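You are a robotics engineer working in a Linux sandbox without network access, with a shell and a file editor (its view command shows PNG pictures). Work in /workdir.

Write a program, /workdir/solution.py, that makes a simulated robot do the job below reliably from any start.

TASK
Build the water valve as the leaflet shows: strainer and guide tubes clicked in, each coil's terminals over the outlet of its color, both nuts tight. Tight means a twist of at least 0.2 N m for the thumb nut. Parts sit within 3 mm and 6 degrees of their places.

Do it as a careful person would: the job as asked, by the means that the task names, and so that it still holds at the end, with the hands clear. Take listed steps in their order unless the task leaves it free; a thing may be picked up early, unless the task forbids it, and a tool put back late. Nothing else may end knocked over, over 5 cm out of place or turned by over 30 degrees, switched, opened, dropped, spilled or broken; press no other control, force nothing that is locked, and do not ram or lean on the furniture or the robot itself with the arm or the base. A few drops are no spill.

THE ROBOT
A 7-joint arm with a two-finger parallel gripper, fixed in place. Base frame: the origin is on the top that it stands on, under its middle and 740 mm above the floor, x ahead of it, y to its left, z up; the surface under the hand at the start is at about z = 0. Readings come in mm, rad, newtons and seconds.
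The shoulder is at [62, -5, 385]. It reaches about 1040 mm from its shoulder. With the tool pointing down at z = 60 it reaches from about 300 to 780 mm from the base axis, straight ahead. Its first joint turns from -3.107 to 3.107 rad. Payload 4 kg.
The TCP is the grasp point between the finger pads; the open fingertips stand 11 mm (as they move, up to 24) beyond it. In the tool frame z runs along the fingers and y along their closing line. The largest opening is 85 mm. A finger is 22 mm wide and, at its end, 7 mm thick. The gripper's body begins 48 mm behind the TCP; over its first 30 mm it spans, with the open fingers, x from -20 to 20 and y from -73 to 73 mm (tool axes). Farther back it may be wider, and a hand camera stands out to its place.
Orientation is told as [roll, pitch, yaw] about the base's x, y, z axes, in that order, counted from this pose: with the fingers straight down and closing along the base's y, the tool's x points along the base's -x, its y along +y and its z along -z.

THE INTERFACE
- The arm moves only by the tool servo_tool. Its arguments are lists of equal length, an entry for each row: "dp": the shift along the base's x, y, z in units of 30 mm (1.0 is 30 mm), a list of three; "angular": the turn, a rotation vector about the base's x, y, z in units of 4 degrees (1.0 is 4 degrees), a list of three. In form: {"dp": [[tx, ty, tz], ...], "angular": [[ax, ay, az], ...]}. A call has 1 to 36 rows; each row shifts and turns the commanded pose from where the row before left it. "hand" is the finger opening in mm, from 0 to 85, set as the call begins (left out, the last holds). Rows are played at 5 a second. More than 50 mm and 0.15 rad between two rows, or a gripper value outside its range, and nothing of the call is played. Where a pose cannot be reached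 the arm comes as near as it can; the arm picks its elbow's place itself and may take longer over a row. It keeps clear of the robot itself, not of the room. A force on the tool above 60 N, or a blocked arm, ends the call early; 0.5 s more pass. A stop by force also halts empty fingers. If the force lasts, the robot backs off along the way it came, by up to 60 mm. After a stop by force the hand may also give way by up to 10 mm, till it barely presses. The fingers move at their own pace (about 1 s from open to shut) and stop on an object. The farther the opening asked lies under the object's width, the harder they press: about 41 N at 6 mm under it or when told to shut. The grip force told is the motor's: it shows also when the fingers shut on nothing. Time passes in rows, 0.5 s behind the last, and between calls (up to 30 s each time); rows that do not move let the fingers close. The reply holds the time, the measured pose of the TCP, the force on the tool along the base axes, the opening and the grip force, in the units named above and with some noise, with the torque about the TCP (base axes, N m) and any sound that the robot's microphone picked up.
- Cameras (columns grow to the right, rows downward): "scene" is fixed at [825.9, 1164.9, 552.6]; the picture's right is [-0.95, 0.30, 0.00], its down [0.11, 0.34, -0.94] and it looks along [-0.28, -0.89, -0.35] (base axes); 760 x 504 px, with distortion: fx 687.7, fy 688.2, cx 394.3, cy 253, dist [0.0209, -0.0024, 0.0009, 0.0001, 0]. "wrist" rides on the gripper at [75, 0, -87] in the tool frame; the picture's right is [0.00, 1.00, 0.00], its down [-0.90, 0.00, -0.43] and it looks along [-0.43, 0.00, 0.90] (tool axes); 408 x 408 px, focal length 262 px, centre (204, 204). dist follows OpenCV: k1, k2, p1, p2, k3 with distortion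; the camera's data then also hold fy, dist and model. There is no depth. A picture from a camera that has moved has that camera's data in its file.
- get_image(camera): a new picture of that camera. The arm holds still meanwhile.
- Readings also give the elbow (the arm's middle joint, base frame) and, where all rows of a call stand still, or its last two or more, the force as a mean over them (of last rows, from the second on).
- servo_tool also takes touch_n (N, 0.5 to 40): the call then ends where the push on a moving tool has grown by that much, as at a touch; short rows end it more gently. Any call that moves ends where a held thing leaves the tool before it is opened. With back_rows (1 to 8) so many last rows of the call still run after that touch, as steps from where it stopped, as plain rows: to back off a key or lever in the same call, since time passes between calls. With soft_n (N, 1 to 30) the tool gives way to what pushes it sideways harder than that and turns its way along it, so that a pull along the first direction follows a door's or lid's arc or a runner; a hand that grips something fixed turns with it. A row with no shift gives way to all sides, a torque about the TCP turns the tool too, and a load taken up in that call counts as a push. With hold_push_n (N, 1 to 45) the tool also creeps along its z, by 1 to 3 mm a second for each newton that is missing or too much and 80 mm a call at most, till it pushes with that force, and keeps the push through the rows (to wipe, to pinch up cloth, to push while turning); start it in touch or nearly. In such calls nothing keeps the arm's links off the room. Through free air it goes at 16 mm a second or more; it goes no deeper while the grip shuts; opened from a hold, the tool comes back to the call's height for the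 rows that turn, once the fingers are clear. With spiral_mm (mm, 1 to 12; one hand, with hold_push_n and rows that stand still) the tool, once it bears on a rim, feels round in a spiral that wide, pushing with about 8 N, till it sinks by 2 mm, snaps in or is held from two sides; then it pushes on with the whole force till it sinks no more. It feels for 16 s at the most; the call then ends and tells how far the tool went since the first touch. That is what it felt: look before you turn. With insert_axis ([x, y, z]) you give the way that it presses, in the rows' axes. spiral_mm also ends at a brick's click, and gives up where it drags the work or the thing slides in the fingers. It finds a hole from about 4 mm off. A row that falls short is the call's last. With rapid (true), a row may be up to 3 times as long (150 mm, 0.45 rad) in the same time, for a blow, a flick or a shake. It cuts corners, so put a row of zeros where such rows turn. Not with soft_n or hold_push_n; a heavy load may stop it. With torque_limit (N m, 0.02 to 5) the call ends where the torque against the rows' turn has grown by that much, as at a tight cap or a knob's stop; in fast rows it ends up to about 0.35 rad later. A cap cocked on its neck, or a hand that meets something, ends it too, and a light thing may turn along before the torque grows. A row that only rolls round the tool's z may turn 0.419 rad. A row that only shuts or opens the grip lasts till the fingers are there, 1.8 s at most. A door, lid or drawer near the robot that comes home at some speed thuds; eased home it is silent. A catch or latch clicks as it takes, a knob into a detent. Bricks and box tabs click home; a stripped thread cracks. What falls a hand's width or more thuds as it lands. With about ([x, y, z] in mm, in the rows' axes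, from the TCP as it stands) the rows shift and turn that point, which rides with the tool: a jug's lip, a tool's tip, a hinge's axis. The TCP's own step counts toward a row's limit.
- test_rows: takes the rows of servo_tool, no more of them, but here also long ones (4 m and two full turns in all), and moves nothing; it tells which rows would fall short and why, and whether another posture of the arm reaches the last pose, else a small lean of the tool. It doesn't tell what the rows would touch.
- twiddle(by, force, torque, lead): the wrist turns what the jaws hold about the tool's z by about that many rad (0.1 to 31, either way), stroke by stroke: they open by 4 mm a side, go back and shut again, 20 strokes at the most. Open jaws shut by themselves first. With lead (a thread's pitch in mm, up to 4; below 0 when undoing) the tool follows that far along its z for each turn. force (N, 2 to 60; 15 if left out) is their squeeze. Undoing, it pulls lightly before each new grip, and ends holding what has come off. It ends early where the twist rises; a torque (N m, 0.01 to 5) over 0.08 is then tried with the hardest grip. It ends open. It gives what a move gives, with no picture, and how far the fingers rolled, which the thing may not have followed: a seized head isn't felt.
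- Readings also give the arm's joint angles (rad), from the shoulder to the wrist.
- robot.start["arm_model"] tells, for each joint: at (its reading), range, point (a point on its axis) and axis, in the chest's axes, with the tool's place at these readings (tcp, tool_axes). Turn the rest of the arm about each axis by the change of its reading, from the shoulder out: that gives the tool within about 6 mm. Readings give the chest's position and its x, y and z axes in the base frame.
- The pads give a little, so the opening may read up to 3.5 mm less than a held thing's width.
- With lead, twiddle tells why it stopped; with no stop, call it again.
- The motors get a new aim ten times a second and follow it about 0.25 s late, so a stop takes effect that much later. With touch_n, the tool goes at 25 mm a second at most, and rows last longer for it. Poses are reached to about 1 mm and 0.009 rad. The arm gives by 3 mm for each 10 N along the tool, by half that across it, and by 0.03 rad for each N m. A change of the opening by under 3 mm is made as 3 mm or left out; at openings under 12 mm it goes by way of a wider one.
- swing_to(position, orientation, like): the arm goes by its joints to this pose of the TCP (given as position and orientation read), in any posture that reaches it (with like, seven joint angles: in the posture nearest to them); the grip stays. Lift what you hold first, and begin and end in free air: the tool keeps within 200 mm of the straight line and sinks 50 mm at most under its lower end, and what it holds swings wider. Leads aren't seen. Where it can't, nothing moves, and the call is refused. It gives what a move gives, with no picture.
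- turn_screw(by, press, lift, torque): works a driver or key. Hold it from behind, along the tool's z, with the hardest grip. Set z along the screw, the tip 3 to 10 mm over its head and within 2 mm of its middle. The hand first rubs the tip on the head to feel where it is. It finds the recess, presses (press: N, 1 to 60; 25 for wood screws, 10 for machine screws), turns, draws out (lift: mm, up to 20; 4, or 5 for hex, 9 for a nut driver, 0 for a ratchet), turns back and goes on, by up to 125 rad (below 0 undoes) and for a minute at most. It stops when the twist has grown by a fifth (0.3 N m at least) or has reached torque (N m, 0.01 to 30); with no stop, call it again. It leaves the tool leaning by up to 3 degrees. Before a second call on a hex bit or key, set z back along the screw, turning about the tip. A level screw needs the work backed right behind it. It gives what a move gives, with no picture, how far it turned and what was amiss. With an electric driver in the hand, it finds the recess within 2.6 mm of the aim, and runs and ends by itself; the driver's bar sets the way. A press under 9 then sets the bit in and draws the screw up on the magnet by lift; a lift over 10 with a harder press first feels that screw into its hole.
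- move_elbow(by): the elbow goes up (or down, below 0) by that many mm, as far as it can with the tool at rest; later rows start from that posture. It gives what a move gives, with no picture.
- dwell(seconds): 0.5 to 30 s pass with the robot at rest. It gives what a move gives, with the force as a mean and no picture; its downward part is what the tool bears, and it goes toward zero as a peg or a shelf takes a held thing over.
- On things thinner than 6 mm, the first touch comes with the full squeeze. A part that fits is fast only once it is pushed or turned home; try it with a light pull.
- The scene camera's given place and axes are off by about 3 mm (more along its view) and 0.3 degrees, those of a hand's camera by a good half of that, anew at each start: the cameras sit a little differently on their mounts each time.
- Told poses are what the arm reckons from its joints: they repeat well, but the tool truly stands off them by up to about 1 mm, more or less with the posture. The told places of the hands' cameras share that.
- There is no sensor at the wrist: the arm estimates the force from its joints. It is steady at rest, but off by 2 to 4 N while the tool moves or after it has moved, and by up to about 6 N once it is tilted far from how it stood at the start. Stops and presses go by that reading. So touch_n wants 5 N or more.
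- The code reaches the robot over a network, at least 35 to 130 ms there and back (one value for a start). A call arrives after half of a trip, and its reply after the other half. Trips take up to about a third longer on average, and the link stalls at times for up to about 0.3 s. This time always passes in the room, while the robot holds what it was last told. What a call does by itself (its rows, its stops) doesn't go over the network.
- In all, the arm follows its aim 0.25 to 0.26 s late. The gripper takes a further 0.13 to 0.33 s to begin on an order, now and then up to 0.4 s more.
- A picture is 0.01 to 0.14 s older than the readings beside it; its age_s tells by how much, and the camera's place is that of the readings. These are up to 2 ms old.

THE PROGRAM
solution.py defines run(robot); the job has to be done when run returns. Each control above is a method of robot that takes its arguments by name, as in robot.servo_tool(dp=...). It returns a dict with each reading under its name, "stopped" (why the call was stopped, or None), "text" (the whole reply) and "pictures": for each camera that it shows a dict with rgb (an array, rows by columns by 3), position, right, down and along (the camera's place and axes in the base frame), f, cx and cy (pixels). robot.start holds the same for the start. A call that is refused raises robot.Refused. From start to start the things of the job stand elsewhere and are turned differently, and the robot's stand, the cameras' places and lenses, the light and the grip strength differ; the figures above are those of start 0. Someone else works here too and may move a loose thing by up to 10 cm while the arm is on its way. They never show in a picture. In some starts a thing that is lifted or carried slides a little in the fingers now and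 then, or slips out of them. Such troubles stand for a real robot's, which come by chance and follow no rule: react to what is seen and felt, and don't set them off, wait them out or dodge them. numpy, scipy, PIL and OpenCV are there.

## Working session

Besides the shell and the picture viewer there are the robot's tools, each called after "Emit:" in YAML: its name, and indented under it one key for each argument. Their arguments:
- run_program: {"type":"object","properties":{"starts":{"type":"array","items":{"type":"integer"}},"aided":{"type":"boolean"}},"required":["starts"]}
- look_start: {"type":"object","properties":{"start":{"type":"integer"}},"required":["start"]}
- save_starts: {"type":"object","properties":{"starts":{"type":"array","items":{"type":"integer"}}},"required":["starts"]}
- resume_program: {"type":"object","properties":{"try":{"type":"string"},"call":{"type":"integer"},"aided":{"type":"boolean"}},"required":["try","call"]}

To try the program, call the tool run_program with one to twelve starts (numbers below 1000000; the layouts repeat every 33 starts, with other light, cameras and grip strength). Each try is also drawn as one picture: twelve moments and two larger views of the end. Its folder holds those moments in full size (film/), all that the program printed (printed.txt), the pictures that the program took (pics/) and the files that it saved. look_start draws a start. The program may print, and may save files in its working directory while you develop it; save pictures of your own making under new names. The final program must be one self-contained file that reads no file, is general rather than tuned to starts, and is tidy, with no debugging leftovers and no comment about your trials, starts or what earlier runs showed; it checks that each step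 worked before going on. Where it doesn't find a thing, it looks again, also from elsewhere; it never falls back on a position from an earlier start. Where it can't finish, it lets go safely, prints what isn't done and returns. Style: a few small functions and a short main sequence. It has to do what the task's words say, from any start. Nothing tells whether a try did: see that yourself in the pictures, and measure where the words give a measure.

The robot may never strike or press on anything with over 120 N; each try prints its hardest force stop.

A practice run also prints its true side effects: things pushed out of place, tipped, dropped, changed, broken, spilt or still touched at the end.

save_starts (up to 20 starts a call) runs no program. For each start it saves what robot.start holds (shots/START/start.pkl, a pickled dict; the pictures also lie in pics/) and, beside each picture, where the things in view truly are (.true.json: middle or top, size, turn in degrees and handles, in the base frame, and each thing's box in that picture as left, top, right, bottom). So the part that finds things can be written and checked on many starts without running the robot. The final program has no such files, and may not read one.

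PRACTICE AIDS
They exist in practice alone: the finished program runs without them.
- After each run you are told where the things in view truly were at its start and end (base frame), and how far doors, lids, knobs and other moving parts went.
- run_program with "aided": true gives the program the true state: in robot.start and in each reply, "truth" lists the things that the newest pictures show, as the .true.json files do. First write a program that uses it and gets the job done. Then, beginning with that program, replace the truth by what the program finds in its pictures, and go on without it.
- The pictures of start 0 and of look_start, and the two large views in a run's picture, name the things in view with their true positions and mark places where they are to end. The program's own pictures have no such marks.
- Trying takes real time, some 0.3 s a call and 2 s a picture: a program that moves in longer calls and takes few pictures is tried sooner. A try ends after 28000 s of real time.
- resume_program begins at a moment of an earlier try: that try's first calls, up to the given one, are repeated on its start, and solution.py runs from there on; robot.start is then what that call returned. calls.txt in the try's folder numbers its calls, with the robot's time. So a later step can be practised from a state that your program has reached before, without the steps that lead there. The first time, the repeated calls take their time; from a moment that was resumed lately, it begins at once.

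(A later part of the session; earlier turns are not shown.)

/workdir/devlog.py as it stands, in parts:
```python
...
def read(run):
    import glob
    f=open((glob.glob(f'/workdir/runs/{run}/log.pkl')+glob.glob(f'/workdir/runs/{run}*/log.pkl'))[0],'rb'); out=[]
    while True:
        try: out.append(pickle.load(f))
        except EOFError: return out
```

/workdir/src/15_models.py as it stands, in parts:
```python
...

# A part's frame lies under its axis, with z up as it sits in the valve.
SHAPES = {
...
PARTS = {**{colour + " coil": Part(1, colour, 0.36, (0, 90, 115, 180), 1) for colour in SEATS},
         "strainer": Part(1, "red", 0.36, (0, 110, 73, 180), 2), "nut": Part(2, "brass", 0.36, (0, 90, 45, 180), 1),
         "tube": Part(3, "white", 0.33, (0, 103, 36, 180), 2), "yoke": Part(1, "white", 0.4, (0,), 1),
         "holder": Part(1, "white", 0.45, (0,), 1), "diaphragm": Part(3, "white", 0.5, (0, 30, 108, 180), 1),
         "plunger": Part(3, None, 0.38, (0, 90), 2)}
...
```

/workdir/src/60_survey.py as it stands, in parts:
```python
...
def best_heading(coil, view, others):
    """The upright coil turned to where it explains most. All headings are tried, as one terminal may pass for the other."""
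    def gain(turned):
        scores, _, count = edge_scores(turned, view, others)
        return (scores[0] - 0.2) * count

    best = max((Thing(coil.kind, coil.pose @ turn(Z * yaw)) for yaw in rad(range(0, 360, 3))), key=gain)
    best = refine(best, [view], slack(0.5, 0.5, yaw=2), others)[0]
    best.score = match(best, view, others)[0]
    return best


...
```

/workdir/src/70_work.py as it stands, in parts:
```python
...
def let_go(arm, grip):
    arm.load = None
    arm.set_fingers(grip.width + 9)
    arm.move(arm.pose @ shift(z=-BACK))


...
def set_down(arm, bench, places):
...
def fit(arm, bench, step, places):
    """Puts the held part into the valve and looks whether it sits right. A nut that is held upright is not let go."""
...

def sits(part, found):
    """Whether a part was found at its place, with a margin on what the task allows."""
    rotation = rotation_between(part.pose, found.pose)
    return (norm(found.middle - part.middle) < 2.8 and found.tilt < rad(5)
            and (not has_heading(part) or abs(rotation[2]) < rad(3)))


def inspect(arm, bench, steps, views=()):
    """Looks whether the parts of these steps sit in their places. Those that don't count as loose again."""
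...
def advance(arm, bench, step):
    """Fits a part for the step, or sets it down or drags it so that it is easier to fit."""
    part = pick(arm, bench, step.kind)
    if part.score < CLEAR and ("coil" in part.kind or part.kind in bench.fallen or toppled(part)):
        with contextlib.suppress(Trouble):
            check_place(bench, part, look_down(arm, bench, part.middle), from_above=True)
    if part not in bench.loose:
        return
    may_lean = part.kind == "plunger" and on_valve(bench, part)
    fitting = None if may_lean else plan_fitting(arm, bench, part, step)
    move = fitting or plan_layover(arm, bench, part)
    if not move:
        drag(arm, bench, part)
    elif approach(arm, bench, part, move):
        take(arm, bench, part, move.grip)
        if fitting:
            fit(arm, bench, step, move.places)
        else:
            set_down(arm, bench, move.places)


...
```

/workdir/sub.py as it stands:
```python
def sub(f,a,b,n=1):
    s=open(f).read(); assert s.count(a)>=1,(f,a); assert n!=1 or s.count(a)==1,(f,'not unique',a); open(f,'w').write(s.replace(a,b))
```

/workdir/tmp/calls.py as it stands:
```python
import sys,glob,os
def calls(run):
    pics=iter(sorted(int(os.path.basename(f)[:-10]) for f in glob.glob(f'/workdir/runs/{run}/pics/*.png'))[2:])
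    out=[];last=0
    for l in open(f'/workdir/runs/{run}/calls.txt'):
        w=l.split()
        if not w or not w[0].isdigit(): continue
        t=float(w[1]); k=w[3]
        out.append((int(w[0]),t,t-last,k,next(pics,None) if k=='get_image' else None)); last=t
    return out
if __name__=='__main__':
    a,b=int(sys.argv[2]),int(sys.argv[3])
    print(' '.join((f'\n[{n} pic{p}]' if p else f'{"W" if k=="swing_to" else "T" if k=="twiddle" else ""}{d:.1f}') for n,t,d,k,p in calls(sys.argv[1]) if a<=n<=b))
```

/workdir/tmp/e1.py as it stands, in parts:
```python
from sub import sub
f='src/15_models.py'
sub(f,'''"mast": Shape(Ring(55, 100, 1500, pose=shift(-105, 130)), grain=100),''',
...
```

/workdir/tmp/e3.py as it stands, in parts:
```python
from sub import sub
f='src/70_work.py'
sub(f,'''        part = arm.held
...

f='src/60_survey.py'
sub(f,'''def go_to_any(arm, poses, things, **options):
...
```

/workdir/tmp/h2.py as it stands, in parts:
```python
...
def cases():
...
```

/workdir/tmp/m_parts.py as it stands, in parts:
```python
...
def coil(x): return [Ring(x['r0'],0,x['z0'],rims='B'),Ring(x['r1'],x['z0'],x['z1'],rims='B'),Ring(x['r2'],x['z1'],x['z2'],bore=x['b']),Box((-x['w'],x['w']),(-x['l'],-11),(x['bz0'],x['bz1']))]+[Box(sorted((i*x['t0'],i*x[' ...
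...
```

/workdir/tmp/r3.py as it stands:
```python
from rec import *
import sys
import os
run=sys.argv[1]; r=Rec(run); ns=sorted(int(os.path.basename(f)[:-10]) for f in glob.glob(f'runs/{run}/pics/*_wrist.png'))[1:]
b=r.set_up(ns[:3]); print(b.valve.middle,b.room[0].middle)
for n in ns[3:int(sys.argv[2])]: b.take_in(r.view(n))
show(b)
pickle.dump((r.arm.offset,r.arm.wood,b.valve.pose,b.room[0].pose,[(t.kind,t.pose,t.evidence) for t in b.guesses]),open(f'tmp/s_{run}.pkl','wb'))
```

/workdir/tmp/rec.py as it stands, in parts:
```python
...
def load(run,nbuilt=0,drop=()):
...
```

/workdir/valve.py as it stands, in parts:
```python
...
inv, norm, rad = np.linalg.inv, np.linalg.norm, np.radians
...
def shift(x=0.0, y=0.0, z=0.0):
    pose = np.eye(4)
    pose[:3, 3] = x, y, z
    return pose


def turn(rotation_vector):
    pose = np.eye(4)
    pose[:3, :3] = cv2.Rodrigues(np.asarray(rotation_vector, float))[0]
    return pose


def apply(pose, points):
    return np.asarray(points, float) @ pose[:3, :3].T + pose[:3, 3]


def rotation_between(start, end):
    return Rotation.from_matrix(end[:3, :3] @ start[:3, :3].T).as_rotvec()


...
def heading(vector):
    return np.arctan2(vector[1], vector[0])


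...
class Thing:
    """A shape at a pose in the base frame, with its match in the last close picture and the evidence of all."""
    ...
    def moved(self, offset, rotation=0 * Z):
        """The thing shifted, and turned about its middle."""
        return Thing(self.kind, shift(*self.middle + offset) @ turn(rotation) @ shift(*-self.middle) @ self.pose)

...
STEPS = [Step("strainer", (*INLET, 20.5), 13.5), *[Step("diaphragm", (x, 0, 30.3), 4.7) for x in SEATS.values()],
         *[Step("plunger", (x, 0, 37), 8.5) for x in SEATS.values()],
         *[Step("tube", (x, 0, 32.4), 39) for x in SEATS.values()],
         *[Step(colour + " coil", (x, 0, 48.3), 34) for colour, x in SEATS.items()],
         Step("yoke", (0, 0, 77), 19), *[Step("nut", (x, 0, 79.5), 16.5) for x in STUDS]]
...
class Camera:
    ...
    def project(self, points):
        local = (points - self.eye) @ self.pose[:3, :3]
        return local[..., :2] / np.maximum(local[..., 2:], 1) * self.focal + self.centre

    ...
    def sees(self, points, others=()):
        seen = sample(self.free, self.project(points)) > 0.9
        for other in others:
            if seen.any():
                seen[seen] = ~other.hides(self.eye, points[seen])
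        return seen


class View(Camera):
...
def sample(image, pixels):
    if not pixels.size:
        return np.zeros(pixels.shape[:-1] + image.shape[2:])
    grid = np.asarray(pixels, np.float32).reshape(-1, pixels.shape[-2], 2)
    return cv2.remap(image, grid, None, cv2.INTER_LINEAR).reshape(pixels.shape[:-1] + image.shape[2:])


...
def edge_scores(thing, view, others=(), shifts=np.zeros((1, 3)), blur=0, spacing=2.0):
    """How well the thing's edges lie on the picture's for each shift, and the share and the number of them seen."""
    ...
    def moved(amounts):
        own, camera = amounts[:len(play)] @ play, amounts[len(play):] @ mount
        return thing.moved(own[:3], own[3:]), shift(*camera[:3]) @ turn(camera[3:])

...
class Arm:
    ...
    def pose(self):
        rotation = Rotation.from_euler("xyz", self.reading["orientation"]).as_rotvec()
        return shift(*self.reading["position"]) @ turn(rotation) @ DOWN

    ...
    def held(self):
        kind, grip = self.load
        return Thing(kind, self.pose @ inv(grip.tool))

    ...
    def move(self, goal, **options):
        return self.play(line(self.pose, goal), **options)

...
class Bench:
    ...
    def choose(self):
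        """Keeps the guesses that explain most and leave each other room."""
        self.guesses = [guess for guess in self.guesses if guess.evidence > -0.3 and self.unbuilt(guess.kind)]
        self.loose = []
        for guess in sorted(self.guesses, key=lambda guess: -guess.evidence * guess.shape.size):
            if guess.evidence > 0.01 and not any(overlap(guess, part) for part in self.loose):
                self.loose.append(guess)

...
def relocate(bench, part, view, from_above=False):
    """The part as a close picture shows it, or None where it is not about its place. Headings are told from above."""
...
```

```bash
cd /workdir && sed -n 95,301p src/30_arm.py
```

```text
    def allows(self, angles, margin=0.02):
        margins = np.where(np.arange(7) == 3, 0.005, margin)
        return ((angles > self.limits[:, 0] + margins) & (angles < self.limits[:, 1] - margins)).all()

    def follow(self, angles, path):
        """The angles after the tool has gone along the path; None if it can't."""
        for goal in path if angles is not None else ():
            for _ in range(3):
                step, error = self.correct(angles, goal)
                angles = angles + step
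            if error > 0.01 or not self.allows(angles):
                return None
        return angles

    def link_room(self, angles, things):
        """How far the upper arm and the forearm keep from the things, as far as it matters."""
        shoulder, elbow, wrist = self.forward(angles)[1][[1, 3, 5]]
        return clearance(np.vstack([np.linspace(shoulder, elbow, 12), np.linspace(elbow, wrist, 9)]), things, 80) - 65

    def swings(self, first, last, skin, things, room):
        """The postures at which to halt on the joints' straight way, so that no swing bulges; None if it isn't clear."""
        count = 12 * int(max(abs(last - first) / (0.7, 0.7, 0.7, 0.7, 1.5, 1, 3)) + 1)
        postures, places, least = np.linspace(first, last, count + 1), [], min(0, self.link_room(first, things) - 2)
        for angles in postures:
            pose = self.forward(angles)[0]
            places.append(pose[:3, 3])
            if clearance(apply(pose, skin), things, table=True) < room or self.link_room(angles, things) < least:
                return None
        for stride in (count, count // 2, count // 3, count // 4):
            legs = [np.array(places[start:start + stride + 1]) for start in range(0, count, stride)]
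            if all(norm(np.cross(leg - leg[0], unit(leg[-1] - leg[0])), axis=1).max() < 150
                   and leg[:, 2].min() > leg[[0, -1], 2].min() - 35 for leg in legs):
                return postures[stride::stride]
        return None

    def is_barred(self, goal):
        """Whether the arm has already failed to get to such a pose."""
        return any(norm(goal[:3, 3] - pose[:3, 3]) < 15 and norm(rotation_between(goal, pose)) < 0.15 for pose in self.barred)

    def way_up(self, start, height, skin, things):
        """Rows up to a height, and from there a step aside if something tall stands too near."""
        rise = self.column(start, height) if height > start[2, 3] else []
        up = rise[-1] if rise else start
        if height > 140 and clearance(apply(up, skin), things) < 14:
            steps = filter(self.within_reach, (shift(*offset) @ up for offset in square(20, 20)))
            rise.append(max(steps, key=lambda pose: clearance(apply(pose, skin), things), default=up))
        return rise

    def plan(self, start, angles, goal, skin, things):
        """A clear way for a hand with this skin: rows up, swings across and rows down. None if there is none."""
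        tightest = min(clearance(apply(start, skin), things) - 1, 0)
        for height in () if self.is_barred(goal) else (0, 110, 150, 200, 260, 340):
            rise = self.way_up(start, height, skin, things)
            over, *sink = *self.column(goal, max(height, goal[2, 3] + 10))[::-1], goal
            up = rise[-1] if rise else start
            room = min(clearance(apply(pose, skin), things, 26, table=True) for pose in (up, over)) - 2
            first, last = (self.follow(angles, rise), self.posture(over, things)) if room > 10 else (None, None)
            end = self.follow(last, sink)
            if (first is not None and end is not None and self.link_room(end, things) > 0
                    and all(clearance(apply(pose, skin), things) > tightest for pose in rise)
                    and all(clearance(apply(pose, skin), things) > 0 for pose in sink)):
                halts = self.swings(first, last, skin, things, room)
                if halts is not None:
                    return Way(rise, [(self.forward(halt)[0], halt) for halt in halts[:-1]] + [(over, last)], sink, end)
        return None

    def glide(self, start, angles, goal, skin, things):
        """A way of gentle rows alone that is no higher than the things under it call for. None if there is none."""
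        last = None if self.is_barred(goal) else self.posture(goal, things)
        if last is None:
            return None
        count = int(max(norm(goal[:3, 3] - start[:3, 3]) / 22, abs(last - angles).max() / 0.1)) + 1
        track = [start, *(self.forward(between)[0] for between in np.linspace(angles, last, count + 1)[1:-1]), goal]
        needs = []
        for pose in track:
            points = apply(pose, skin)
            least = max(CARRY_HEIGHT - points[:, 2].min(), 0 if pose is start or pose is goal else -np.inf)
            lifts = (lift for lift in least + np.arange(0, 170, 8) if clearance(points + Z * lift, things, 13) > 12)
            needs.append(pose[2, 3] + next(lifts, np.inf))
            if needs[-1] == np.inf:
                return None
        rows_apart = np.maximum(abs(np.subtract.outer(range(count + 1), range(count + 1))) - 1, 0)
        heights = (np.array(needs) - 15 * rows_apart).max(1)
        stations = [start, *(raised(pose, height - pose[2, 3]) for pose, height in zip(track, heights)), goal]
        path = [pose for one, other in itertools.pairwise(stations) for pose in line(one, other, 28)]
        end = self.follow(angles, path)
        if end is None or abs(end - last).max() > 0.7 or self.link_room(end, things) < 0:
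            return None
        return Way([], [], path, end)


# Rows up, swings to poses with their postures, the remaining rows, and the joint angles at the end.
Way = collections.namedtuple("Way", "rise swings rows angles")
CARRY_HEIGHT = 38  # above all loose parts


class Arm:
    """The robot with its latest readings. `load` is the kind of part that it holds, and the grip."""

    def __init__(self, robot):
        self.robot, self.reading, self.joints = robot, robot.start, Joints(robot.start)
        self.eye = apply(inv(self.pose), robot.start["pictures"]["wrist"]["position"])
        self.offset, self.wood = np.eye(4), None
        self.heard, self.load, self.dropped = "", None, None

    @property
    def pose(self):
        rotation = Rotation.from_euler("xyz", self.reading["orientation"]).as_rotvec()
        return shift(*self.reading["position"]) @ turn(rotation) @ DOWN

    @property
    def width(self):
        return self.reading["width"]

    @property
    def angles(self):
        return np.array(self.reading["joint angles"])

    @property
    def holds(self):
        return self.reading["finger_force"] > 1.5

    @property
    def held(self):
        kind, grip = self.load
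        return Thing(kind, self.pose @ inv(grip.tool))

    def call(self, control, **arguments):
        try:
            self.reading = getattr(self.robot, control)(**arguments)
        except self.robot.Refused as refusal:
            raise Trouble(f"{control} was refused: {refusal}") from refusal
        self.heard += self.reading["text"]
        if self.load and ("left the tool" in self.reading["text"] or not self.holds):
            self.dropped, self.load = self.held, None
            raise Trouble(f"the {self.dropped.kind} slipped out of the fingers")
        return self.reading["stopped"]

    def play(self, path, start=None, **options):
        """Moves through the poses, one to a row, as from `start` or else from where it is. Gives why it was stopped."""
        steps = list(zip([self.pose if start is None else start, *path], path))
        return self.call("servo_tool", dp=[((b[:3, 3] - a[:3, 3]) / 30).tolist() for a, b in steps],
                         angular=[(rotation_between(a, b) / rad(4)).tolist() for a, b in steps], **options)

    def move(self, goal, **options):
        return self.play(line(self.pose, goal), **options)

    def set_fingers(self, width):
        self.move(self.pose, hand=float(width))

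    def press(self, force, **options):
        """Pushes straight down with this force, and takes the push off again."""
        self.play([self.pose] * 6, hold_push_n=force, insert_axis=[0, 0, -1], **options)
        for _ in range(3):
            if self.reading["ft_force"][2] > 6:
                self.move(raised(self.pose, 0.25 * self.reading["ft_force"][2]))

    def expect(self, pose, stopped):
        if stopped or norm(self.pose[:3, 3] - pose[:3, 3]) > 6 or norm(rotation_between(self.pose, pose)) > 0.06:
            raise Trouble(f"the hand did not get where it was sent ({stopped or 'it fell short'})")

    def plan(self, goal, skin, things):
        return self.joints.plan(self.pose, self.angles, goal, skin, things)

    def swing(self, pose, angles, splits=2):
        """Goes by the joints to a pose with this posture, in shorter legs where a long one is refused."""
        orientation = Rotation.from_matrix((pose @ DOWN)[:3, :3]).as_euler("xyz").tolist()
        try:
            self.expect(pose, self.call("swing_to", position=pose[:3, 3].tolist(), orientation=orientation, like=angles.tolist()))
        except Trouble as trouble:
            if not splits or not isinstance(trouble.__cause__, self.robot.Refused):
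                raise
            halfway = (self.angles + angles) / 2
            self.swing(self.joints.forward(halfway)[0], halfway, splits - 1)
            self.swing(pose, angles, splits - 1)

    def travel(self, way, hand=None):
        """Goes the planned way. The fingers narrow to `hand` as it begins, or widen to it as it ends."""
        if way is None:
            raise Trouble("there is no clear way for the hand")
        opening = {"hand": float(hand)} if hand else {}
        narrows = hand and hand < self.width - 3
        if way.rise or narrows:
            rows = way.rise or [self.pose]
            self.expect(rows[-1], self.play(rows, **opening if narrows else {}))
        try:
            for pose, angles in way.swings:
                self.swing(pose, angles)
            for first in range(0, len(way.rows), 36):
                rows = way.rows[first:first + 36]
                self.expect(rows[-1], self.play(rows, **opening))
        except Trouble:
            self.joints.barred += [] if self.dropped else way.rows[-1:]
            raise

    def rise(self, height):
        if height > self.pose[2, 3]:
            self.play(self.joints.column(self.pose, height))

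    def view(self, picture=None):
        view = View(picture or self.robot.get_image(camera="wrist")["pictures"]["wrist"])
        view.pose = view.pose @ self.offset
        view.cover(view.free, fingers(round(self.width)).pieces, self.pose)
        if self.wood is not None:
            view.tell_paints(self.wood)
        return view
```

```bash
cd /workdir && sed -n 1,175p src/50_grips.py; export PYTHONPATH=$PYTHONPATH:tmp; python tmp/calls.py 049_start1085 255 320
```

```text
# ---------------------------------------------------------------- planning a move

# In the part's frame, `take` is the tool's pose as the fingers close and `tool` its pose once they hold.
# `rest` is the part's pose over the origin when it is let go.
Grip = collections.namedtuple("Grip", "take tool rest width opening")
Move = collections.namedtuple("Move", "grip way places")
Drag = collections.namedtuple("Drag", "tool pull way")
BACK = 50  # the hand looks at a part from this far before it takes it
HOVER = 14  # and at the part when it is this far from touching down


def bearings(part, tilt, fitting):
    """Ways to turn the tool to a part that is to be let go with this tilt, each with a cost.

    The tool spins about the part's axis and leans about the closing line. The yoke may also roll into the grip.
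    """
    spins = (0, 180) if part.kind == "yoke" or fitting and "coil" in part.kind else range(0, 360, 15)
    leans = range(-30, 31, 5) if fitting else range(-175, 181, 5)
    rolls = (0, -5, 5, -12, 12, -20, 20) if part.kind == "yoke" else (0,)
    for spin, lean, roll in itertools.product(rad(spins), rad(leans), rad(rolls)):
        spun = shift(z=9) @ turn(X * roll) @ shift(z=-9) @ turn(Z * spin)
        taking = part.pose @ spun @ turn(Y * lean) @ DOWN
        if lean_of(taking) < rad(66) and abs(taking[2, 1]) < 0.55:
            rest = resting(part.kind, tilt) @ turn(Z * np.copysign(np.pi / 2, lean)) if tilt else np.eye(4)
            both = np.array([lean_of(taking), lean_of(rest @ turn(Y * lean) @ DOWN)])
            if both[1] < rad(71):
                cost = 1.5 * both.sum() + 2 * both @ both + 6 * abs(taking[2, 1]) + 6 * abs(roll)
                yield (spun, spin, lean, rest), taking, cost


@functools.cache
def pinch(hold, lean, floors, aside):
    """The leaning tool's pose that has most of the hold between the pads, and the length that it holds.

    The hand stays above the `floors`, each given as the bottom row of a pose of the part over it.
    """
    turned, tip = turn(Y * lean) @ DOWN, fingertip(hold.width)
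    skin, pad = apply(turned, hand_skin(hold.width + 10)), apply(turned, fingers(round(hold.width)).pieces[0].hull)
    x, depth, z = (grid.ravel() for grid in np.meshgrid(np.arange(-8, 9, 2), np.arange(0, 10, 1.0),
                                                        np.arange(hold.low - 8, hold.high + 1)))
    origins = Z * z[:, None] - apply(turned, np.stack([x, 0 * x, tip - depth], 1))
    gap = np.min([origins @ up + height + (skin @ up).min() for *up, height in floors], axis=0)
    free = (origins[:, 2] + pad[:, 2].min() > hold.above - 0.01) & (gap > 0.5)
    axis = (Z * spread(hold.low, hold.high, 1)[:, None] - origins[:, None]) @ turned[:3, :3]
    inside = np.minimum(11 - abs(axis[..., 0]), np.minimum(tip - axis[..., 2] + 2, axis[..., 2] - tip + 37))
    held = ramp(inside, 1.5, 4).mean(1) * (hold.high - hold.low) * free
    best = np.argmax(np.minimum(held, 16) - 0.6 * abs(x - aside) - 2 * ramp(gap, 3, 0) - 100 * ~free)
    return shift(*origins[best]) @ turned, held[best]


def hand_room(tool, width, opening, things):
    """How far the hand keeps from the things, open and shut, as far as it matters."""
    return clearance(apply(tool, np.vstack([hand_skin(opening), fingers(round(width)).skin[:300]])), things, 9)


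def room_cost(tool, width, opening, things):
    """The price of little room for the hand; infinite where there is none."""
    room = hand_room(tool, width, opening, things)
    return 4 * ((9 - room) / 6) ** 2 if room > 1.5 else np.inf


def cheapest(options, price):
    """Options in the order of their whole cost. Each comes with a first cost, and `price` adds the rest lazily."""
    queue = [(cost, False, number, option) for number, (option, cost) in enumerate(options)]
    heapq.heapify(queue)
    while queue and queue[0][0] < np.inf:
        cost, priced, number, option = heapq.heappop(queue)
        if priced:
            yield option
        else:
            option, extra = price(option)
            heapq.heappush(queue, (cost + extra, True, number, option))


def way_cost(arm, start, goal):
    """The price of the way from start to goal, and of an awkward posture there."""
    before, after, stretch = arm.joints.rough(start), arm.joints.rough(goal), arm.joints.stretch(goal)
    return (0.25 * abs(after - before).max() + norm(goal[:3, 2:] - start[:3, 2:], axis=0) @ (0.25, 0.001)
            + 0.1 * abs(after[6]) + ramp(stretch, 330, 250) * lean_of(goal))


def grips(arm, bench, part, tilt, fitting):
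    """Grips that have room where the part is, the best first."""
    others, on_floor = bench.besides(part), raised(part.pose, -max(part.skin[:, 2].min(), 0))

    def price(option):
        hold, (spun, spin, lean, rest) = option
        floors = tuple(tuple(pose[2].round(2)) for pose in (on_floor @ spun, rest))
        wanted, priced = min(9, 0.8 * (hold.high - max(hold.low, hold.above))), [(None, np.inf)]
        for aside, extra in itertools.product((0, -6, 6), (18, 8)):
            tool, held = pinch(hold, lean, floors, aside)
            taking = part.pose @ spun @ tool
            if held < 0.5 * wanted or not all(arm.joints.within_reach(taking @ shift(z=-z)) for z in (0, BACK)):
                break
            grip = Grip(spun @ tool, turn(Z * spin) @ tool, rest @ turn(-Z * spin * bool(tilt)), hold.width, hold.width + extra)
            if (part.shape.gap(apply(grip.take, fingers(round(hold.width) + 3).skin)) < 0.2
                    or any(apply(grip.rest, points)[:, 2].min() < -0.6 for _, points in part.shape.paints)):
                break
            room = room_cost(taking, hold.width, hold.width + extra, others)
            priced.append((grip, room + (extra < 18) + abs(aside) / 5 + 4 * max(0, 1 - held / wanted)))
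            if room < 1:
                break
        return min(priced, key=lambda entry: entry[1])

    holds = list(enumerate(HOLDS[part.kind][:1 if fitting else None]))
    return cheapest([((hold, bearing), cost + 2 * rank + way_cost(arm, arm.pose, taking))
                     for bearing, taking, cost in bearings(part, tilt, fitting) for rank, hold in holds], price)


def roomy(arm, start, grip, places, things):
    """Of the places (each with a cost) where a part may be let go, those that leave the hand room, the best first."""
    def price(place):
        tool = place @ grip.rest @ grip.tool
        if not all(arm.joints.within_reach(raised(tool, up)) for up in (0, 60)):
            return None, np.inf
        cost = room_cost(tool, grip.width, grip.width + 9, things)
        return place, cost if cost == np.inf else cost + room_cost(tool @ shift(z=-BACK), grip.width, grip.width + 9, things)

    return cheapest([(place, cost + way_cost(arm, start, place @ grip.rest @ grip.tool)) for place, cost in places], price)


def clear_spots(bench, part):
    """A few clear spots of the table, handy to the part, the valve and the arm, each with a cost."""
    points = apply(bench.valve.pose, square(390, 30)) * (1, 1, 0)
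    points = points[bench.within(points, 0.65) & (abs(norm(points, axis=1) - 530) < 170)]
    room = np.array([clearance(point + np.outer([12, 40], Z), bench.besides(part), 90) for point in points])
    costs = (norm(points - part.middle, axis=1) + norm(points - bench.valve.middle, axis=1)
             + abs(norm(points, axis=1) - 540)) / 800 + (90 - room) / 20
    chosen = []
    for index in np.argsort(costs):
        if room[index] > 35 and len(chosen) < 8 and all(norm(points[index] - spot) > 70 for spot, _ in chosen):
            chosen.append((points[index], costs[index]))
    return chosen


def layovers(arm, bench, part, tilt):
    """Places to set a part down with this tilt. One that is left lying must be easy to stand up from there."""
    for spot, cost in clear_spots(bench, part):
        for yaw in range(0, 360, 30):
            place = shift(*spot) @ turn(Z * rad(yaw))
            next_tool = place @ shift(0, -12, 22) @ turn(X * rad(52)) @ turn(Z * rad(-90)) @ DOWN
            if tilt < 60 or (norm(spot - part.middle) > 50 and place[:3, 1] @ unit(spot) > 0.3
                             and arm.joints.within_reach(next_tool @ shift(z=-BACK))
                             and clearance(apply(next_tool @ shift(z=-12), hand_skin(35)), bench.besides(part)) > 12):
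                yield place, cost


def carried(grip, kind):
    """The skin of the hand with the part in it."""
    return np.vstack([hand_skin(grip.width), apply(inv(grip.tool), SHAPES[kind].skin[::4])])


def plan_carry(arm, start, angles, kind, grip, places, height, things):
    """The first of the places that the held part can be brought down on from this height, and the way there."""
    for place in places:
        goal = place @ grip.rest @ grip.tool
        ways = (plan(start, angles, raised(goal, height), carried(grip, kind), things)
                for plan in (arm.joints.glide, arm.joints.plan))
        way = next(filter(None, ways), None)
        leave = [goal, *line(goal, goal @ shift(z=-BACK), 20), *arm.joints.column(goal @ shift(z=-BACK), 220)]
        if (way and arm.joints.follow(way.angles, leave) is not None
                and all(clearance(apply(pose, hand_skin(grip.width + 9)), things) > 1 for pose in leave)):
            return place, way
    return None


def plan_move(arm, bench, part, places, height, tilt=0, fitting=False):
    """A way to take the part and to bring it down on one of the places from this height; None if there is none."""
    others = bench.besides(part)
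    pairs = ((grip, list(itertools.islice(roomy(arm, part.pose @ grip.take, grip, places, others), 6)))
             for grip in itertools.islice(grips(arm, bench, part, tilt, fitting), 200))
    for grip, options in itertools.islice((pair for pair in pairs if pair[1]), 25):
        tool = part.pose @ grip.take
5.0 W1.7 0.8 
[258 pic294] 2.3 2.1 1.8 2.7 W8.0 0.8 
[265 pic301] 1.5 1.2 2.2 1.2 0.9 
[271 pic307] W3.4 1.6 
[274 pic311] W7.9 0.7 
[277 pic314] W7.3 0.8 
[280 pic317] W7.8 0.8 
[283 pic320] 4.4 W4.9 0.7 
[287 pic325] 3.2 2.0 2.1 2.0 
[292 pic330] 1.2 2.4 1.2 1.0 
[297 pic335] W6.0 1.3 
[300 pic338] 4.8 W2.3 0.8 
[304 pic343] 2.1 2.1 1.8 2.6 W8.5 0.8 
[311 pic350] 1.4 1.1 2.5 1.1 1.1 
[317 pic356] W4.1 1.3 
[320 pic360]
```

Emit:
save_starts:
  starts: [1082,1113]

```text
shots/1082: start.pkl, pics/000_scene.true.json, pics/000_wrist.true.json
shots/1113: start.pkl, pics/000_scene.true.json, pics/000_wrist.true.json
```

```bash
cd /workdir && sed -n 150,187p src/10_geometry.py; sed -n 175,237p src/50_grips.py | head -40; grep -n "def line" -A12 src/*.py; grep -n "def column" -A12 src/30_arm.py
```

```text
        ends = (self.ends[:, None] + np.array([skin, -skin])[:, None, None] - p) / (eye - p + 1e-9)
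        return np.maximum(ends.min(0).max(1), 0) < np.minimum(ends.max(0).min(1), 1)


class Shape:
    """A rigid body of rings and boxes. Its methods work in its own frame."""

    def __init__(self, *pieces, grain=3.0):
        self.pieces = pieces
        self.skin = np.vstack([apply(piece.pose, np.vstack([piece.surface(grain), piece.hull])) for piece in pieces])
        low, high = self.skin.min(0) - 1, self.skin.max(0) + 1
        self.bounds, self.middle = Box(*zip(low, high)), Z * (low + high) / 2
        self.size = norm(self.skin - self.middle, axis=1).max()
        painted = [(piece.paint, apply(piece.pose, piece.surface(grain * 0.6))) for piece in pieces if piece.paint]
        self.paints = [(paint, points[::len(points) // 200 + 1]) for paint, points in painted]

    def gap(self, points, enough=30.0):
        """How far the nearest of the points lies outside, up to `enough`."""
        near = points[self.bounds.distance(points) < enough]
        return min(piece.distance(apply(piece.back, near)).min(initial=enough) for piece in self.pieces) if len(near) else enough

    def hides(self, eye, points):
        hidden = self.bounds.hides(eye, points)
        if hidden.any():
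            both = np.vstack([eye, points[hidden]])
            local = [apply(piece.back, both) for piece in self.pieces]
            hidden[hidden] = np.any([piece.hides(p[0], p[1:]) for piece, p in zip(self.pieces, local)], axis=0)
        return hidden

    def outline(self, eye, step):
        """Points and directions of the edges that the eye sees."""
        found = [(apply(piece.pose, points), directions @ piece.pose[:3, :3].T)
                 for piece in self.pieces for points, directions in piece.edges(apply(piece.back, eye), step)]
        points, directions = (np.vstack(column) for column in zip(*found))
        seen = ~self.hides(eye, points)
        return points[seen], directions[seen]


        tool = part.pose @ grip.take
        look = arm.plan(tool @ shift(z=-BACK), hand_skin(grip.opening), bench.things)
        angles = arm.joints.follow(look.angles, line(tool @ shift(z=-BACK), tool)) if look else None
        if angles is not None and plan_carry(arm, tool, angles, part.kind, grip, options, height, others):
            return Move(grip, look, places)
    return None


def plan_fitting(arm, bench, part, step):
    """A move that takes the part straight into the valve, or None."""
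    turns = (0,) if "coil" in part.kind else (0, 180) if part.kind == "yoke" else range(0, 360, 15)
    places = [(bench.valve.pose @ shift(*step.place) @ turn(Z * yaw), 0) for yaw in rad(turns)]
    return plan_move(arm, bench, part, places, step.entry + HOVER, fitting=True) if part.tilt < 0.2 else None


def plan_layover(arm, bench, part):
    """A move that sets the part down on a clear spot, as nearly upright as it can, or None."""
    moves = (plan_move(arm, bench, part, list(layovers(arm, bench, part, tilt)), HOVER, tilt)
             for tilt in PARTS[part.kind].tilts if rad(tilt) < min(part.tilt + 0.3, 2.1))
    return next(filter(None, moves), None)


def pulls(bench, part):
    """Shifts that slide a part into the open or toward the arm's easy reach, each with a cost."""
    others, skin = bench.besides(part), part.skin[::3] + Z * 1.5
    tightest = min(clearance(skin, others), 0) - 1
    for angle in rad(range(0, 360, 15)):
        way = np.array([np.cos(angle), np.sin(angle), 0])
        for length in range(5, 61, 5):
            if clearance(skin + way * length, others) < tightest:
                break
            if length % 20 == 0:
                end = (part.middle + way * length) * (1, 1, 0)
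                room = clearance(end[None] + Z * 35, others, 32) / 5 + clearance(end[None] + Z * 70, others, 70) / 15
                yield way * length, max(abs(norm(end) - 530) - 200, 0) / 15 - room - length / 80


def plan_drag(arm, bench, part):
    """Where to set the shut fingertips on a part that no grip gets at, and how to pull it from there; or None."""
    others, top = bench.besides(part), part.skin[part.skin[:, 2] > part.skin[:, 2].max() - 1].mean(0)
src/30_arm.py:13:def line(start, goal, step=40.0):
src/30_arm.py-14-    """Poses along a straight line, one row apart."""
src/30_arm.py-15-    way, rotation = goal[:3, 3] - start[:3, 3], rotation_between(start, goal)
src/30_arm.py-16-    count = int(max(norm(way) / step, norm(rotation) / 0.13)) + 1
src/30_arm.py-17-    return [shift(*start[:3, 3] + way * t) @ turn(rotation * t) @ shift(*-start[:3, 3]) @ start
src/30_arm.py-18-            for t in np.arange(1, count + 1) / count]
src/30_arm.py-19-
src/30_arm.py-20-
src/30_arm.py-21-def raised(pose, height):
src/30_arm.py-22-    return shift(z=height) @ pose
src/30_arm.py-23-
src/30_arm.py-24-
src/30_arm.py-25-def lean_of(tool):
58:    def column(self, pose, height):
59-        """Poses one row apart from this one up to a height, drawn aside where the arm's reach calls for it."""
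60-        poses = []
61-        for lift in np.linspace(0, height - pose[2, 3], int((height - pose[2, 3]) / 25) + 2)[1:]:
62-            x, y, z = apply(pose, self.wrist) + Z * lift - self.shoulder
63-            radius = np.sqrt(np.clip(x * x + y * y, 249 ** 2 - z * z, 726 ** 2 - z * z))
64-            poses.append(shift(*np.array([x, y]) * (radius / np.hypot(x, y) - 1), lift) @ pose)
65-        return poses
66-
67-    def rough(self, pose):
68-        """A first guess of the joint angles for a pose."""
69-        bearing = heading(apply(pose, self.wrist) - self.shoulder)
70-        upright = turn(unit(np.cross(Z, pose[:3, 2])) * lean_of(pose)) @ pose
```

```bash
cd /workdir && export PYTHONPATH=$PYTHONPATH:tmp OMP_NUM_THREADS=1 OPENBLAS_NUM_THREADS=1; for s in 1095 1085 1082 1113; do python tmp/r3.py 049_start$s 3 | head -1; done; cat > tmp/h7.py <<'E'
"""curves of edge gain and block colour over the heading, for the inspection pictures of run 049 and the aided set"""
from rec import *
import calls as C, re, sys
BLOCK=np.array([(x,y,11.7) for x in np.arange(-7,7.1,2) for y in (-20.5,-19,-17.5)]+[(x,-22.2,z) for x in np.arange(-7,7.1,2) for z in (3,9.5)])
def curves(b,p,v):
    keep=M.best_heading; got=[]
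    M.best_heading=lambda c,view,others:(got.append((c,view,others)),c)[1]
    relocate(b,p,v); M.best_heading=keep
    if not got: return None
    c,view,others=got[0]; rows=[]
    for yaw in range(0,360,3):
        t=Thing(c.kind,c.pose@turn(Z*rad(yaw))); s,_,n=edge_scores(t,view,others)
        P=apply(t.pose,BLOCK[:24]); P=P[view.sees(P,[t,*others])]
        rows.append((np.degrees(rotation_between(p.pose,t.pose)[2]),s[0],n,sample(view.paints[c.kind.split()[0]],view.project(P)).mean() if len(P) else 0,len(P)))
    return np.array(rows)
out=[]
if sys.argv[1]=='a':
  for s in (1095,1085,1082,1113):
    run=f'049_start{s}'; txt=open(f'runs/{run}/printed.txt').read(); cs=C.calls(run)
    for k,(kind,t,rest) in enumerate(re.findall(r'askew (\w+ coil) \S+ t (\d+)\n(.*?)the',txt,re.S)):
        vals=[float(x) for x in re.findall(r'\w\w (\S+) s',rest)]; true=vals[-1]
        r,b=load(run,11+k); b.guesses=[]; b.choose(); p=b.built[STEPS[10+k]]
        pics=[pc for n,tt,d,name,pc in cs if pc and tt>float(t)+1]
        for i,n in enumerate(pics[:6]):
            cv=curves(b,p,r.view(n,39 if i==0 else 48 if i==5 else 85))
            if cv is not None: out.append((f'{s} {kind} {n}',true,cv))
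        cv=curves(b,p,r.view(pics[7],39))
        if cv is not None: out.append((f'{s} {kind} {pics[7]} refit',0,cv))
else:
    sys.argv[1]='0'; import h2
    for half in '01':
        sys.argv[1]=half
        for d,v,b,t,step in h2.cases():
            p=Thing(t.kind,t.pose) if not step else b.built[step].moved(0,Z*rotation_between(b.built[step].pose,t.pose)[2])
            if step: b.built[step]=p
            else: b.loose=[p]
            cv=curves(b,p,v)
            if cv is not None: out.append((f"{d['run']} {t.kind} {d['n']} {'built' if step else 'loose'}",0,cv))
    sys.argv[1]='b'
pickle.dump(out,open(f'tmp/h7{sys.argv[1]}.pkl','wb')); print(len(out))
E
time (timeout 520 python tmp/h7.py a & timeout 520 python tmp/h7.py b; wait)
```

```text
[ 299.95 -295.2    48.  ] [ 267.03 -495.69  131.74]
[456.52  39.17  48.  ] [ 571.3  -122.92  131.74]
[349.75  74.91  48.  ] [450.16 -94.91 131.74]
[455.48 -38.48  48.  ] [591.65 104.27 131.74]
80
215
real	5m7.495s
user	7m50.235s
sys	0m0.903s
```

```bash
cd /workdir && cat > tmp/h8.py <<'E'
import pickle,numpy as np
ramp=lambda x,a,b:np.clip((x-a)/(b-a),0,1)
R=pickle.load(open('tmp/h7a.pkl','rb'))+pickle.load(open('tmp/h7b.pkl','rb'))
F={'gain':lambda c:(c[:,1]-0.2)*c[:,2],'mean':lambda c:c[:,1],
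   'own':lambda c:(c[:,1]-np.median(c[:,1]))*c[:,2]}
for w in (0.02,0.05,0.1,0.2):
    F[f'mean+{w}']=lambda c,w=w:c[:,1]+w*c[:,3]
    F[f'mean+{w}r']=lambda c,w=w:c[:,1]+w*ramp(c[:,3],0,0.6)
    F[f'gain+{w}r']=lambda c,w=w:(c[:,1]-0.2+w*ramp(c[:,3],0,0.6))*c[:,2]
for k,f in F.items():
    bad=[];m=[]
    for name,true,c in R:
        e=abs((c[:,0]-true+180)%360-180); g=f(c)
        if e[g.argmax()]>5.5: bad.append(f'{name}:{c[g.argmax(),0]:.0f}')
        m.append((g[e<=5.5].max()-g[e>9].max())/g.max())
    print('%-11s wrong %d  margin p2 %.3f p10 %.3f med %.3f'%(k,len(bad),*np.percentile(m,[2,10,50])),bad if len(bad)<5 else '')
print('block paint at the true heading, percentiles',np.percentile([c[abs((c[:,0]-t+180)%360-180).argmin(),3] for n,t,c in R],[0,2,10,50]).round(2))
E
python tmp/h8.py
```

```text
gain        wrong 10  margin p2 -0.019 p10 0.066 med 0.164 
mean        wrong 61  margin p2 -0.081 p10 -0.023 med 0.054 
own         wrong 35  margin p2 -0.343 p10 -0.034 med 0.339 
mean+0.02   wrong 29  margin p2 -0.053 p10 0.001 med 0.071 
mean+0.02r  wrong 33  margin p2 -0.056 p10 -0.004 med 0.066 
gain+0.02r  wrong 7  margin p2 -0.002 p10 0.068 med 0.164 
mean+0.05   wrong 25  margin p2 -0.041 p10 0.006 med 0.084 
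mean+0.05r  wrong 35  margin p2 -0.043 p10 -0.004 med 0.069 
gain+0.05r  wrong 12  margin p2 -0.050 p10 0.062 med 0.156 
mean+0.1    wrong 25  margin p2 -0.055 p10 0.007 med 0.091 
mean+0.1r   wrong 35  margin p2 -0.062 p10 -0.004 med 0.065 
gain+0.1r   wrong 12  margin p2 -0.091 p10 0.062 med 0.146 
mean+0.2    wrong 26  margin p2 -0.075 p10 0.007 med 0.093 
mean+0.2r   wrong 35  margin p2 -0.070 p10 -0.003 med 0.058 
gain+0.2r   wrong 13  margin p2 -0.188 p10 0.051 med 0.119 
block paint at the true heading, percentiles [0.   0.   0.97 1.  ]
```

```bash
cd /workdir && cat > tmp/h9.py <<'E'
import pickle,numpy as np
ramp=lambda x,a,b:np.clip((x-a)/(b-a),0,1)
R=pickle.load(open('tmp/h7a.pkl','rb'))+pickle.load(open('tmp/h7b.pkl','rb'))
for name,true,c in R:
    e=abs((c[:,0]-true+180)%360-180); g=(c[:,1]-0.2)*c[:,2]; i=np.where(e<=5.5)[0]; i=i[g[i].argmax()]; j=np.where(e>9)[0]; j=j[g[j].argmax()]
    if g[i]-g[j]<0.015*g[i]: print(name,'true',c[i].round(2),round(g[i]),'other',c[j].round(2),round(g[j]))
F={}
for w in (0.03,0.06,0.1,0.2):
    F[f'penalty {w}']=lambda c,w=w:(c[:,1]-0.2-w*(c[:,4]>3)*ramp(c[:,3],0.7,0.2))*c[:,2]
for k,f in F.items():
    bad=[];m=[]
    for name,true,c in R:
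        e=abs((c[:,0]-true+180)%360-180); g=f(c)
        if e[g.argmax()]>5.5: bad.append(f'{name}:{c[g.argmax(),0]:.0f}')
        m.append((g[e<=5.5].max()-g[e>9].max())/g.max())
    print('%-11s wrong %d  margin p2 %.3f p10 %.3f med %.3f'%(k,len(bad),*np.percentile(m,[2,10,50])),bad if len(bad)<7 else '')
E
python tmp/h9.py
```

```text
1095 green coil 386 true [-18.74   0.43 309.     1.    24.  ] 72 other [-174.74    0.49  250.      0.      0.  ] 72
1082 green coil 457 true [-21.31   0.47 286.     1.    24.  ] 76 other [-66.31   0.49 287.     0.63   7.  ] 82
1113 blue coil 515 true [ 17.4    0.54 284.     1.    24.  ] 95 other [134.4    0.56 262.     1.     1.  ] 96
1113 green coil 545 true [-20.23   0.49 284.     1.    24.  ] 83 other [-89.23   0.58 254.     0.     0.  ] 95
1113 green coil 551 true [-18.48   0.46 285.     1.    22.  ] 73 other [-90.48   0.49 256.     0.     0.  ] 74
1113 brown coil 601 true [  8.48   0.42 316.     0.96  24.  ] 70 other [-90.52   0.48 255.     0.     0.  ] 71
1113 brown coil 618 refit true [  0.93   0.41 289.     0.97  24.  ] 61 other [-74.07   0.48 256.     0.     0.  ] 73
023_start66 blue coil 288 built true [  0.83   0.6  238.     1.    24.  ] 95 other [ 18.83   0.56 261.     1.    24.  ] 94
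025_start89 green coil 297 built true [  0.34   0.4  294.     0.97  24.  ] 59 other [ 57.34   0.44 280.     0.36  18.  ] 66
026_start214 green coil 314 built true [ -4.64   0.22 212.     0.    24.  ] 5 other [157.36   0.23 217.     0.    13.  ] 8
025_start89 blue coil 281 built true [ -0.51   0.43 292.     0.98  24.  ] 66 other [122.49   0.44 279.     0.5   18.  ] 66
025_start89 green coil 302 built true [ -0.34   0.42 291.     0.99  24.  ] 63 other [ 56.66   0.43 279.     0.3   17.  ] 64
penalty 0.03 wrong 9  margin p2 -0.008 p10 0.072 med 0.172 
penalty 0.06 wrong 8  margin p2 -0.006 p10 0.073 med 0.175 
penalty 0.1 wrong 8  margin p2 -0.006 p10 0.073 med 0.178 
penalty 0.2 wrong 8  margin p2 -0.006 p10 0.073 med 0.180 
```

```bash
cd /workdir && cat > tmp/h10.py <<'E'
import pickle,numpy as np
ramp=lambda x,a,b:np.clip((x-a)/(b-a),0,1)
R=pickle.load(open('tmp/h7a.pkl','rb'))+pickle.load(open('tmp/h7b.pkl','rb'))
R=[r for r in R if '214 green coil 314' not in r[0]]
F={}
for w in (0.03,0.06,0.1,0.15,0.25):
    F[f'sum {w}']=lambda c,w=w:(c[:,1]-0.2+w*c[:,3]*c[:,4]/24)*c[:,2]
for w in (10,20,30,50):
    F[f'add {w}']=lambda c,w=w:(c[:,1]-0.2)*c[:,2]+w*c[:,3]*c[:,4]/24
for k,f in F.items():
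    bad=[];m=[];mf=[]
    for name,true,c in R:
        e=abs((c[:,0]-true+180)%360-180); g=f(c)
        if e[g.argmax()]>5.5: bad.append(f'{name}:{c[g.argmax(),0]:.0f}')
        m.append((g[e<=5.5].max()-g[e>9].max())); mf.append(g[e<=5.5].max()-g[e>30].max())
    print('%-9s wrong %d  margin p0 %.1f p2 %.1f p10 %.1f med %.1f | far p0 %.1f p2 %.1f'%(k,len(bad),*np.percentile(m,[0,2,10,50]),*np.percentile(mf,[0,2])),bad if len(bad)<7 else '')
print([(n,c[abs((c[:,0]-t+180)%360-180).argmin(),3:].round(2)) for n,t,c in R if c[abs((c[:,0]-t+180)%360-180).argmin(),3:].prod()<14])
E
python tmp/h10.py
```

```text
sum 0.03  wrong 4  margin p0 -4.7 p2 3.7 p10 11.5 med 21.2 | far p0 -3.9 p2 5.6 ['1113 green coil 545:-5', '1113 brown coil 618 refit:-107', '023_start66 blue coil 288 built:19', '025_start89 green coil 297 built:57']
sum 0.06  wrong 2  margin p0 -5.1 p2 4.6 p10 12.8 med 23.4 | far p0 4.0 p2 7.5 ['1113 green coil 545:-5', '023_start66 blue coil 288 built:19']
sum 0.1   wrong 2  margin p0 -5.6 p2 3.9 p10 14.5 med 24.5 | far p0 2.2 p2 9.6 ['1113 green coil 545:-5', '023_start66 blue coil 288 built:19']
sum 0.15  wrong 3  margin p0 -6.2 p2 2.3 p10 14.0 med 25.4 | far p0 -2.0 p2 5.6 ['1095 green coil 380:50', '1113 green coil 545:-5', '023_start66 blue coil 288 built:19']
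sum 0.25  wrong 11  margin p0 -15.4 p2 -5.2 p10 11.8 med 26.2 | far p0 -15.4 p2 -3.0 
add 10    wrong 3  margin p0 -4.4 p2 4.0 p10 12.0 med 22.1 | far p0 -2.5 p2 6.0 ['1113 green coil 545:-5', '1113 brown coil 618 refit:-107', '025_start89 green coil 297 built:57']
add 20    wrong 1  margin p0 -4.4 p2 4.8 p10 13.4 med 24.4 | far p0 3.9 p2 7.5 ['1113 green coil 545:-5']
add 30    wrong 1  margin p0 -4.4 p2 5.6 p10 15.0 med 25.5 | far p0 2.0 p2 9.9 ['1113 green coil 545:-5']
add 50    wrong 4  margin p0 -4.4 p2 3.3 p10 15.3 med 27.2 | far p0 -3.8 p2 4.8 ['1095 green coil 380:50', '1082 brown coil 515:65', '1113 green coil 545:-5', '1113 green coil 554:-174']
[('1095 blue coil 337', array([1., 1.])), ('1095 green coil 380', array([0., 0.])), ('1095 brown coil 422', array([ 0.52, 24.  ])), ('1095 brown coil 428', array([0., 0.])), ('1085 blue coil 314', array([0., 0.])), ('1085 green coil 363', array([1., 1.])), ('1085 brown coil 416', array([0., 0.])), ('1082 blue coil 420', array([0., 0.])), ('1082 green coil 463', array([1., 3.])), ('1082 brown coil 515', array([0., 0.])), ('1113 blue coil 507', array([0., 0.])), ('1113 green coil 554', array([0., 0.])), ('1113 brown coil 598', array([0., 0.]))]
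```

```bash
cd /workdir && export PYTHONPATH=$PYTHONPATH:tmp && python - <<'E'
from sub import sub
sub('src/15_models.py','''# A part's frame lies under its axis''','''TERMINAL_BLOCK = np.array([(x, y, 11.7) for x in range(-7, 8, 2) for y in (-20.5, -19, -17.5)])  # points on its top

# A part's frame lies under its axis''')
f='src/60_survey.py'
sub(f,'''    """The upright coil turned to where it explains most. All headings are tried, as one terminal may pass for the other."""
''','''    """The upright coil turned to where it fits best. All headings are tried, as one terminal may pass for the other."""
''')
sub(f,'''        return (scores[0] - 0.2) * count
''','''        block = apply(turned.pose, TERMINAL_BLOCK)
        colour = sample(view.paints[PARTS[coil.kind].paint], view.project(block)) * view.sees(block, [turned, *others])
        return (scores[0] - 0.2) * count + 20 * colour.mean()
''')
f='src/70_work.py'
sub(f,'''def sits(part, found):
''','''def only_askew(part, place):
    """Whether a part is a coil that is down on its tube, and whose terminals can swing to their heading."""
    return "coil" in part.kind and norm((part.pose - place)[:3, 3]) < 2 and norm(rotation_between(place, part.pose)) < 1


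def straighten(arm, bench, step, place):
    """Turns the held coil to its heading where it sits, as lifting it off may pull the tube out of its click."""
    axis, angle = place[:3, 3], rotation_between(arm.held.pose, place)[2]
    arm.move(shift(*axis) @ turn(Z * angle) @ shift(*-axis) @ arm.pose)
    bench.built[step] = Thing(step.kind, place)
    let_go(arm, arm.load[1])
    inspect(arm, bench, [step], [arm.view()])


def sits(part, found):
''')
sub(f,'''        if fitting:
            fit(arm, bench, step, move.places)
        else:
            set_down(arm, bench, move.places)
''','''        if not fitting:
            set_down(arm, bench, move.places)
        elif only_askew(part, move.places[0][0]):
            straighten(arm, bench, step, move.places[0][0])
        else:
            fit(arm, bench, step, move.places)
''')
E
sed -n '/^def plan_move/,/^def plan_fitting/p' src/50_grips.py; sed -n '/^def cheapest/,/^def way_cost/p' src/50_grips.py | head -14
```

```text
def plan_move(arm, bench, part, places, height, tilt=0, fitting=False):
    """A way to take the part and to bring it down on one of the places from this height; None if there is none."""
    others = bench.besides(part)
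    pairs = ((grip, list(itertools.islice(roomy(arm, part.pose @ grip.take, grip, places, others), 6)))
             for grip in itertools.islice(grips(arm, bench, part, tilt, fitting), 200))
    for grip, options in itertools.islice((pair for pair in pairs if pair[1]), 25):
        tool = part.pose @ grip.take
        look = arm.plan(tool @ shift(z=-BACK), hand_skin(grip.opening), bench.things)
        angles = arm.joints.follow(look.angles, line(tool @ shift(z=-BACK), tool)) if look else None
        if angles is not None and plan_carry(arm, tool, angles, part.kind, grip, options, height, others):
            return Move(grip, look, places)
    return None


def plan_fitting(arm, bench, part, step):
def cheapest(options, price):
    """Options in the order of their whole cost. Each comes with a first cost, and `price` adds the rest lazily."""
    queue = [(cost, False, number, option) for number, (option, cost) in enumerate(options)]
    heapq.heapify(queue)
    while queue and queue[0][0] < np.inf:
        cost, priced, number, option = heapq.heappop(queue)
        if priced:
            yield option
        else:
            option, extra = price(option)
            heapq.heappush(queue, (cost + extra, True, number, option))


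def way_cost(arm, start, goal):
```

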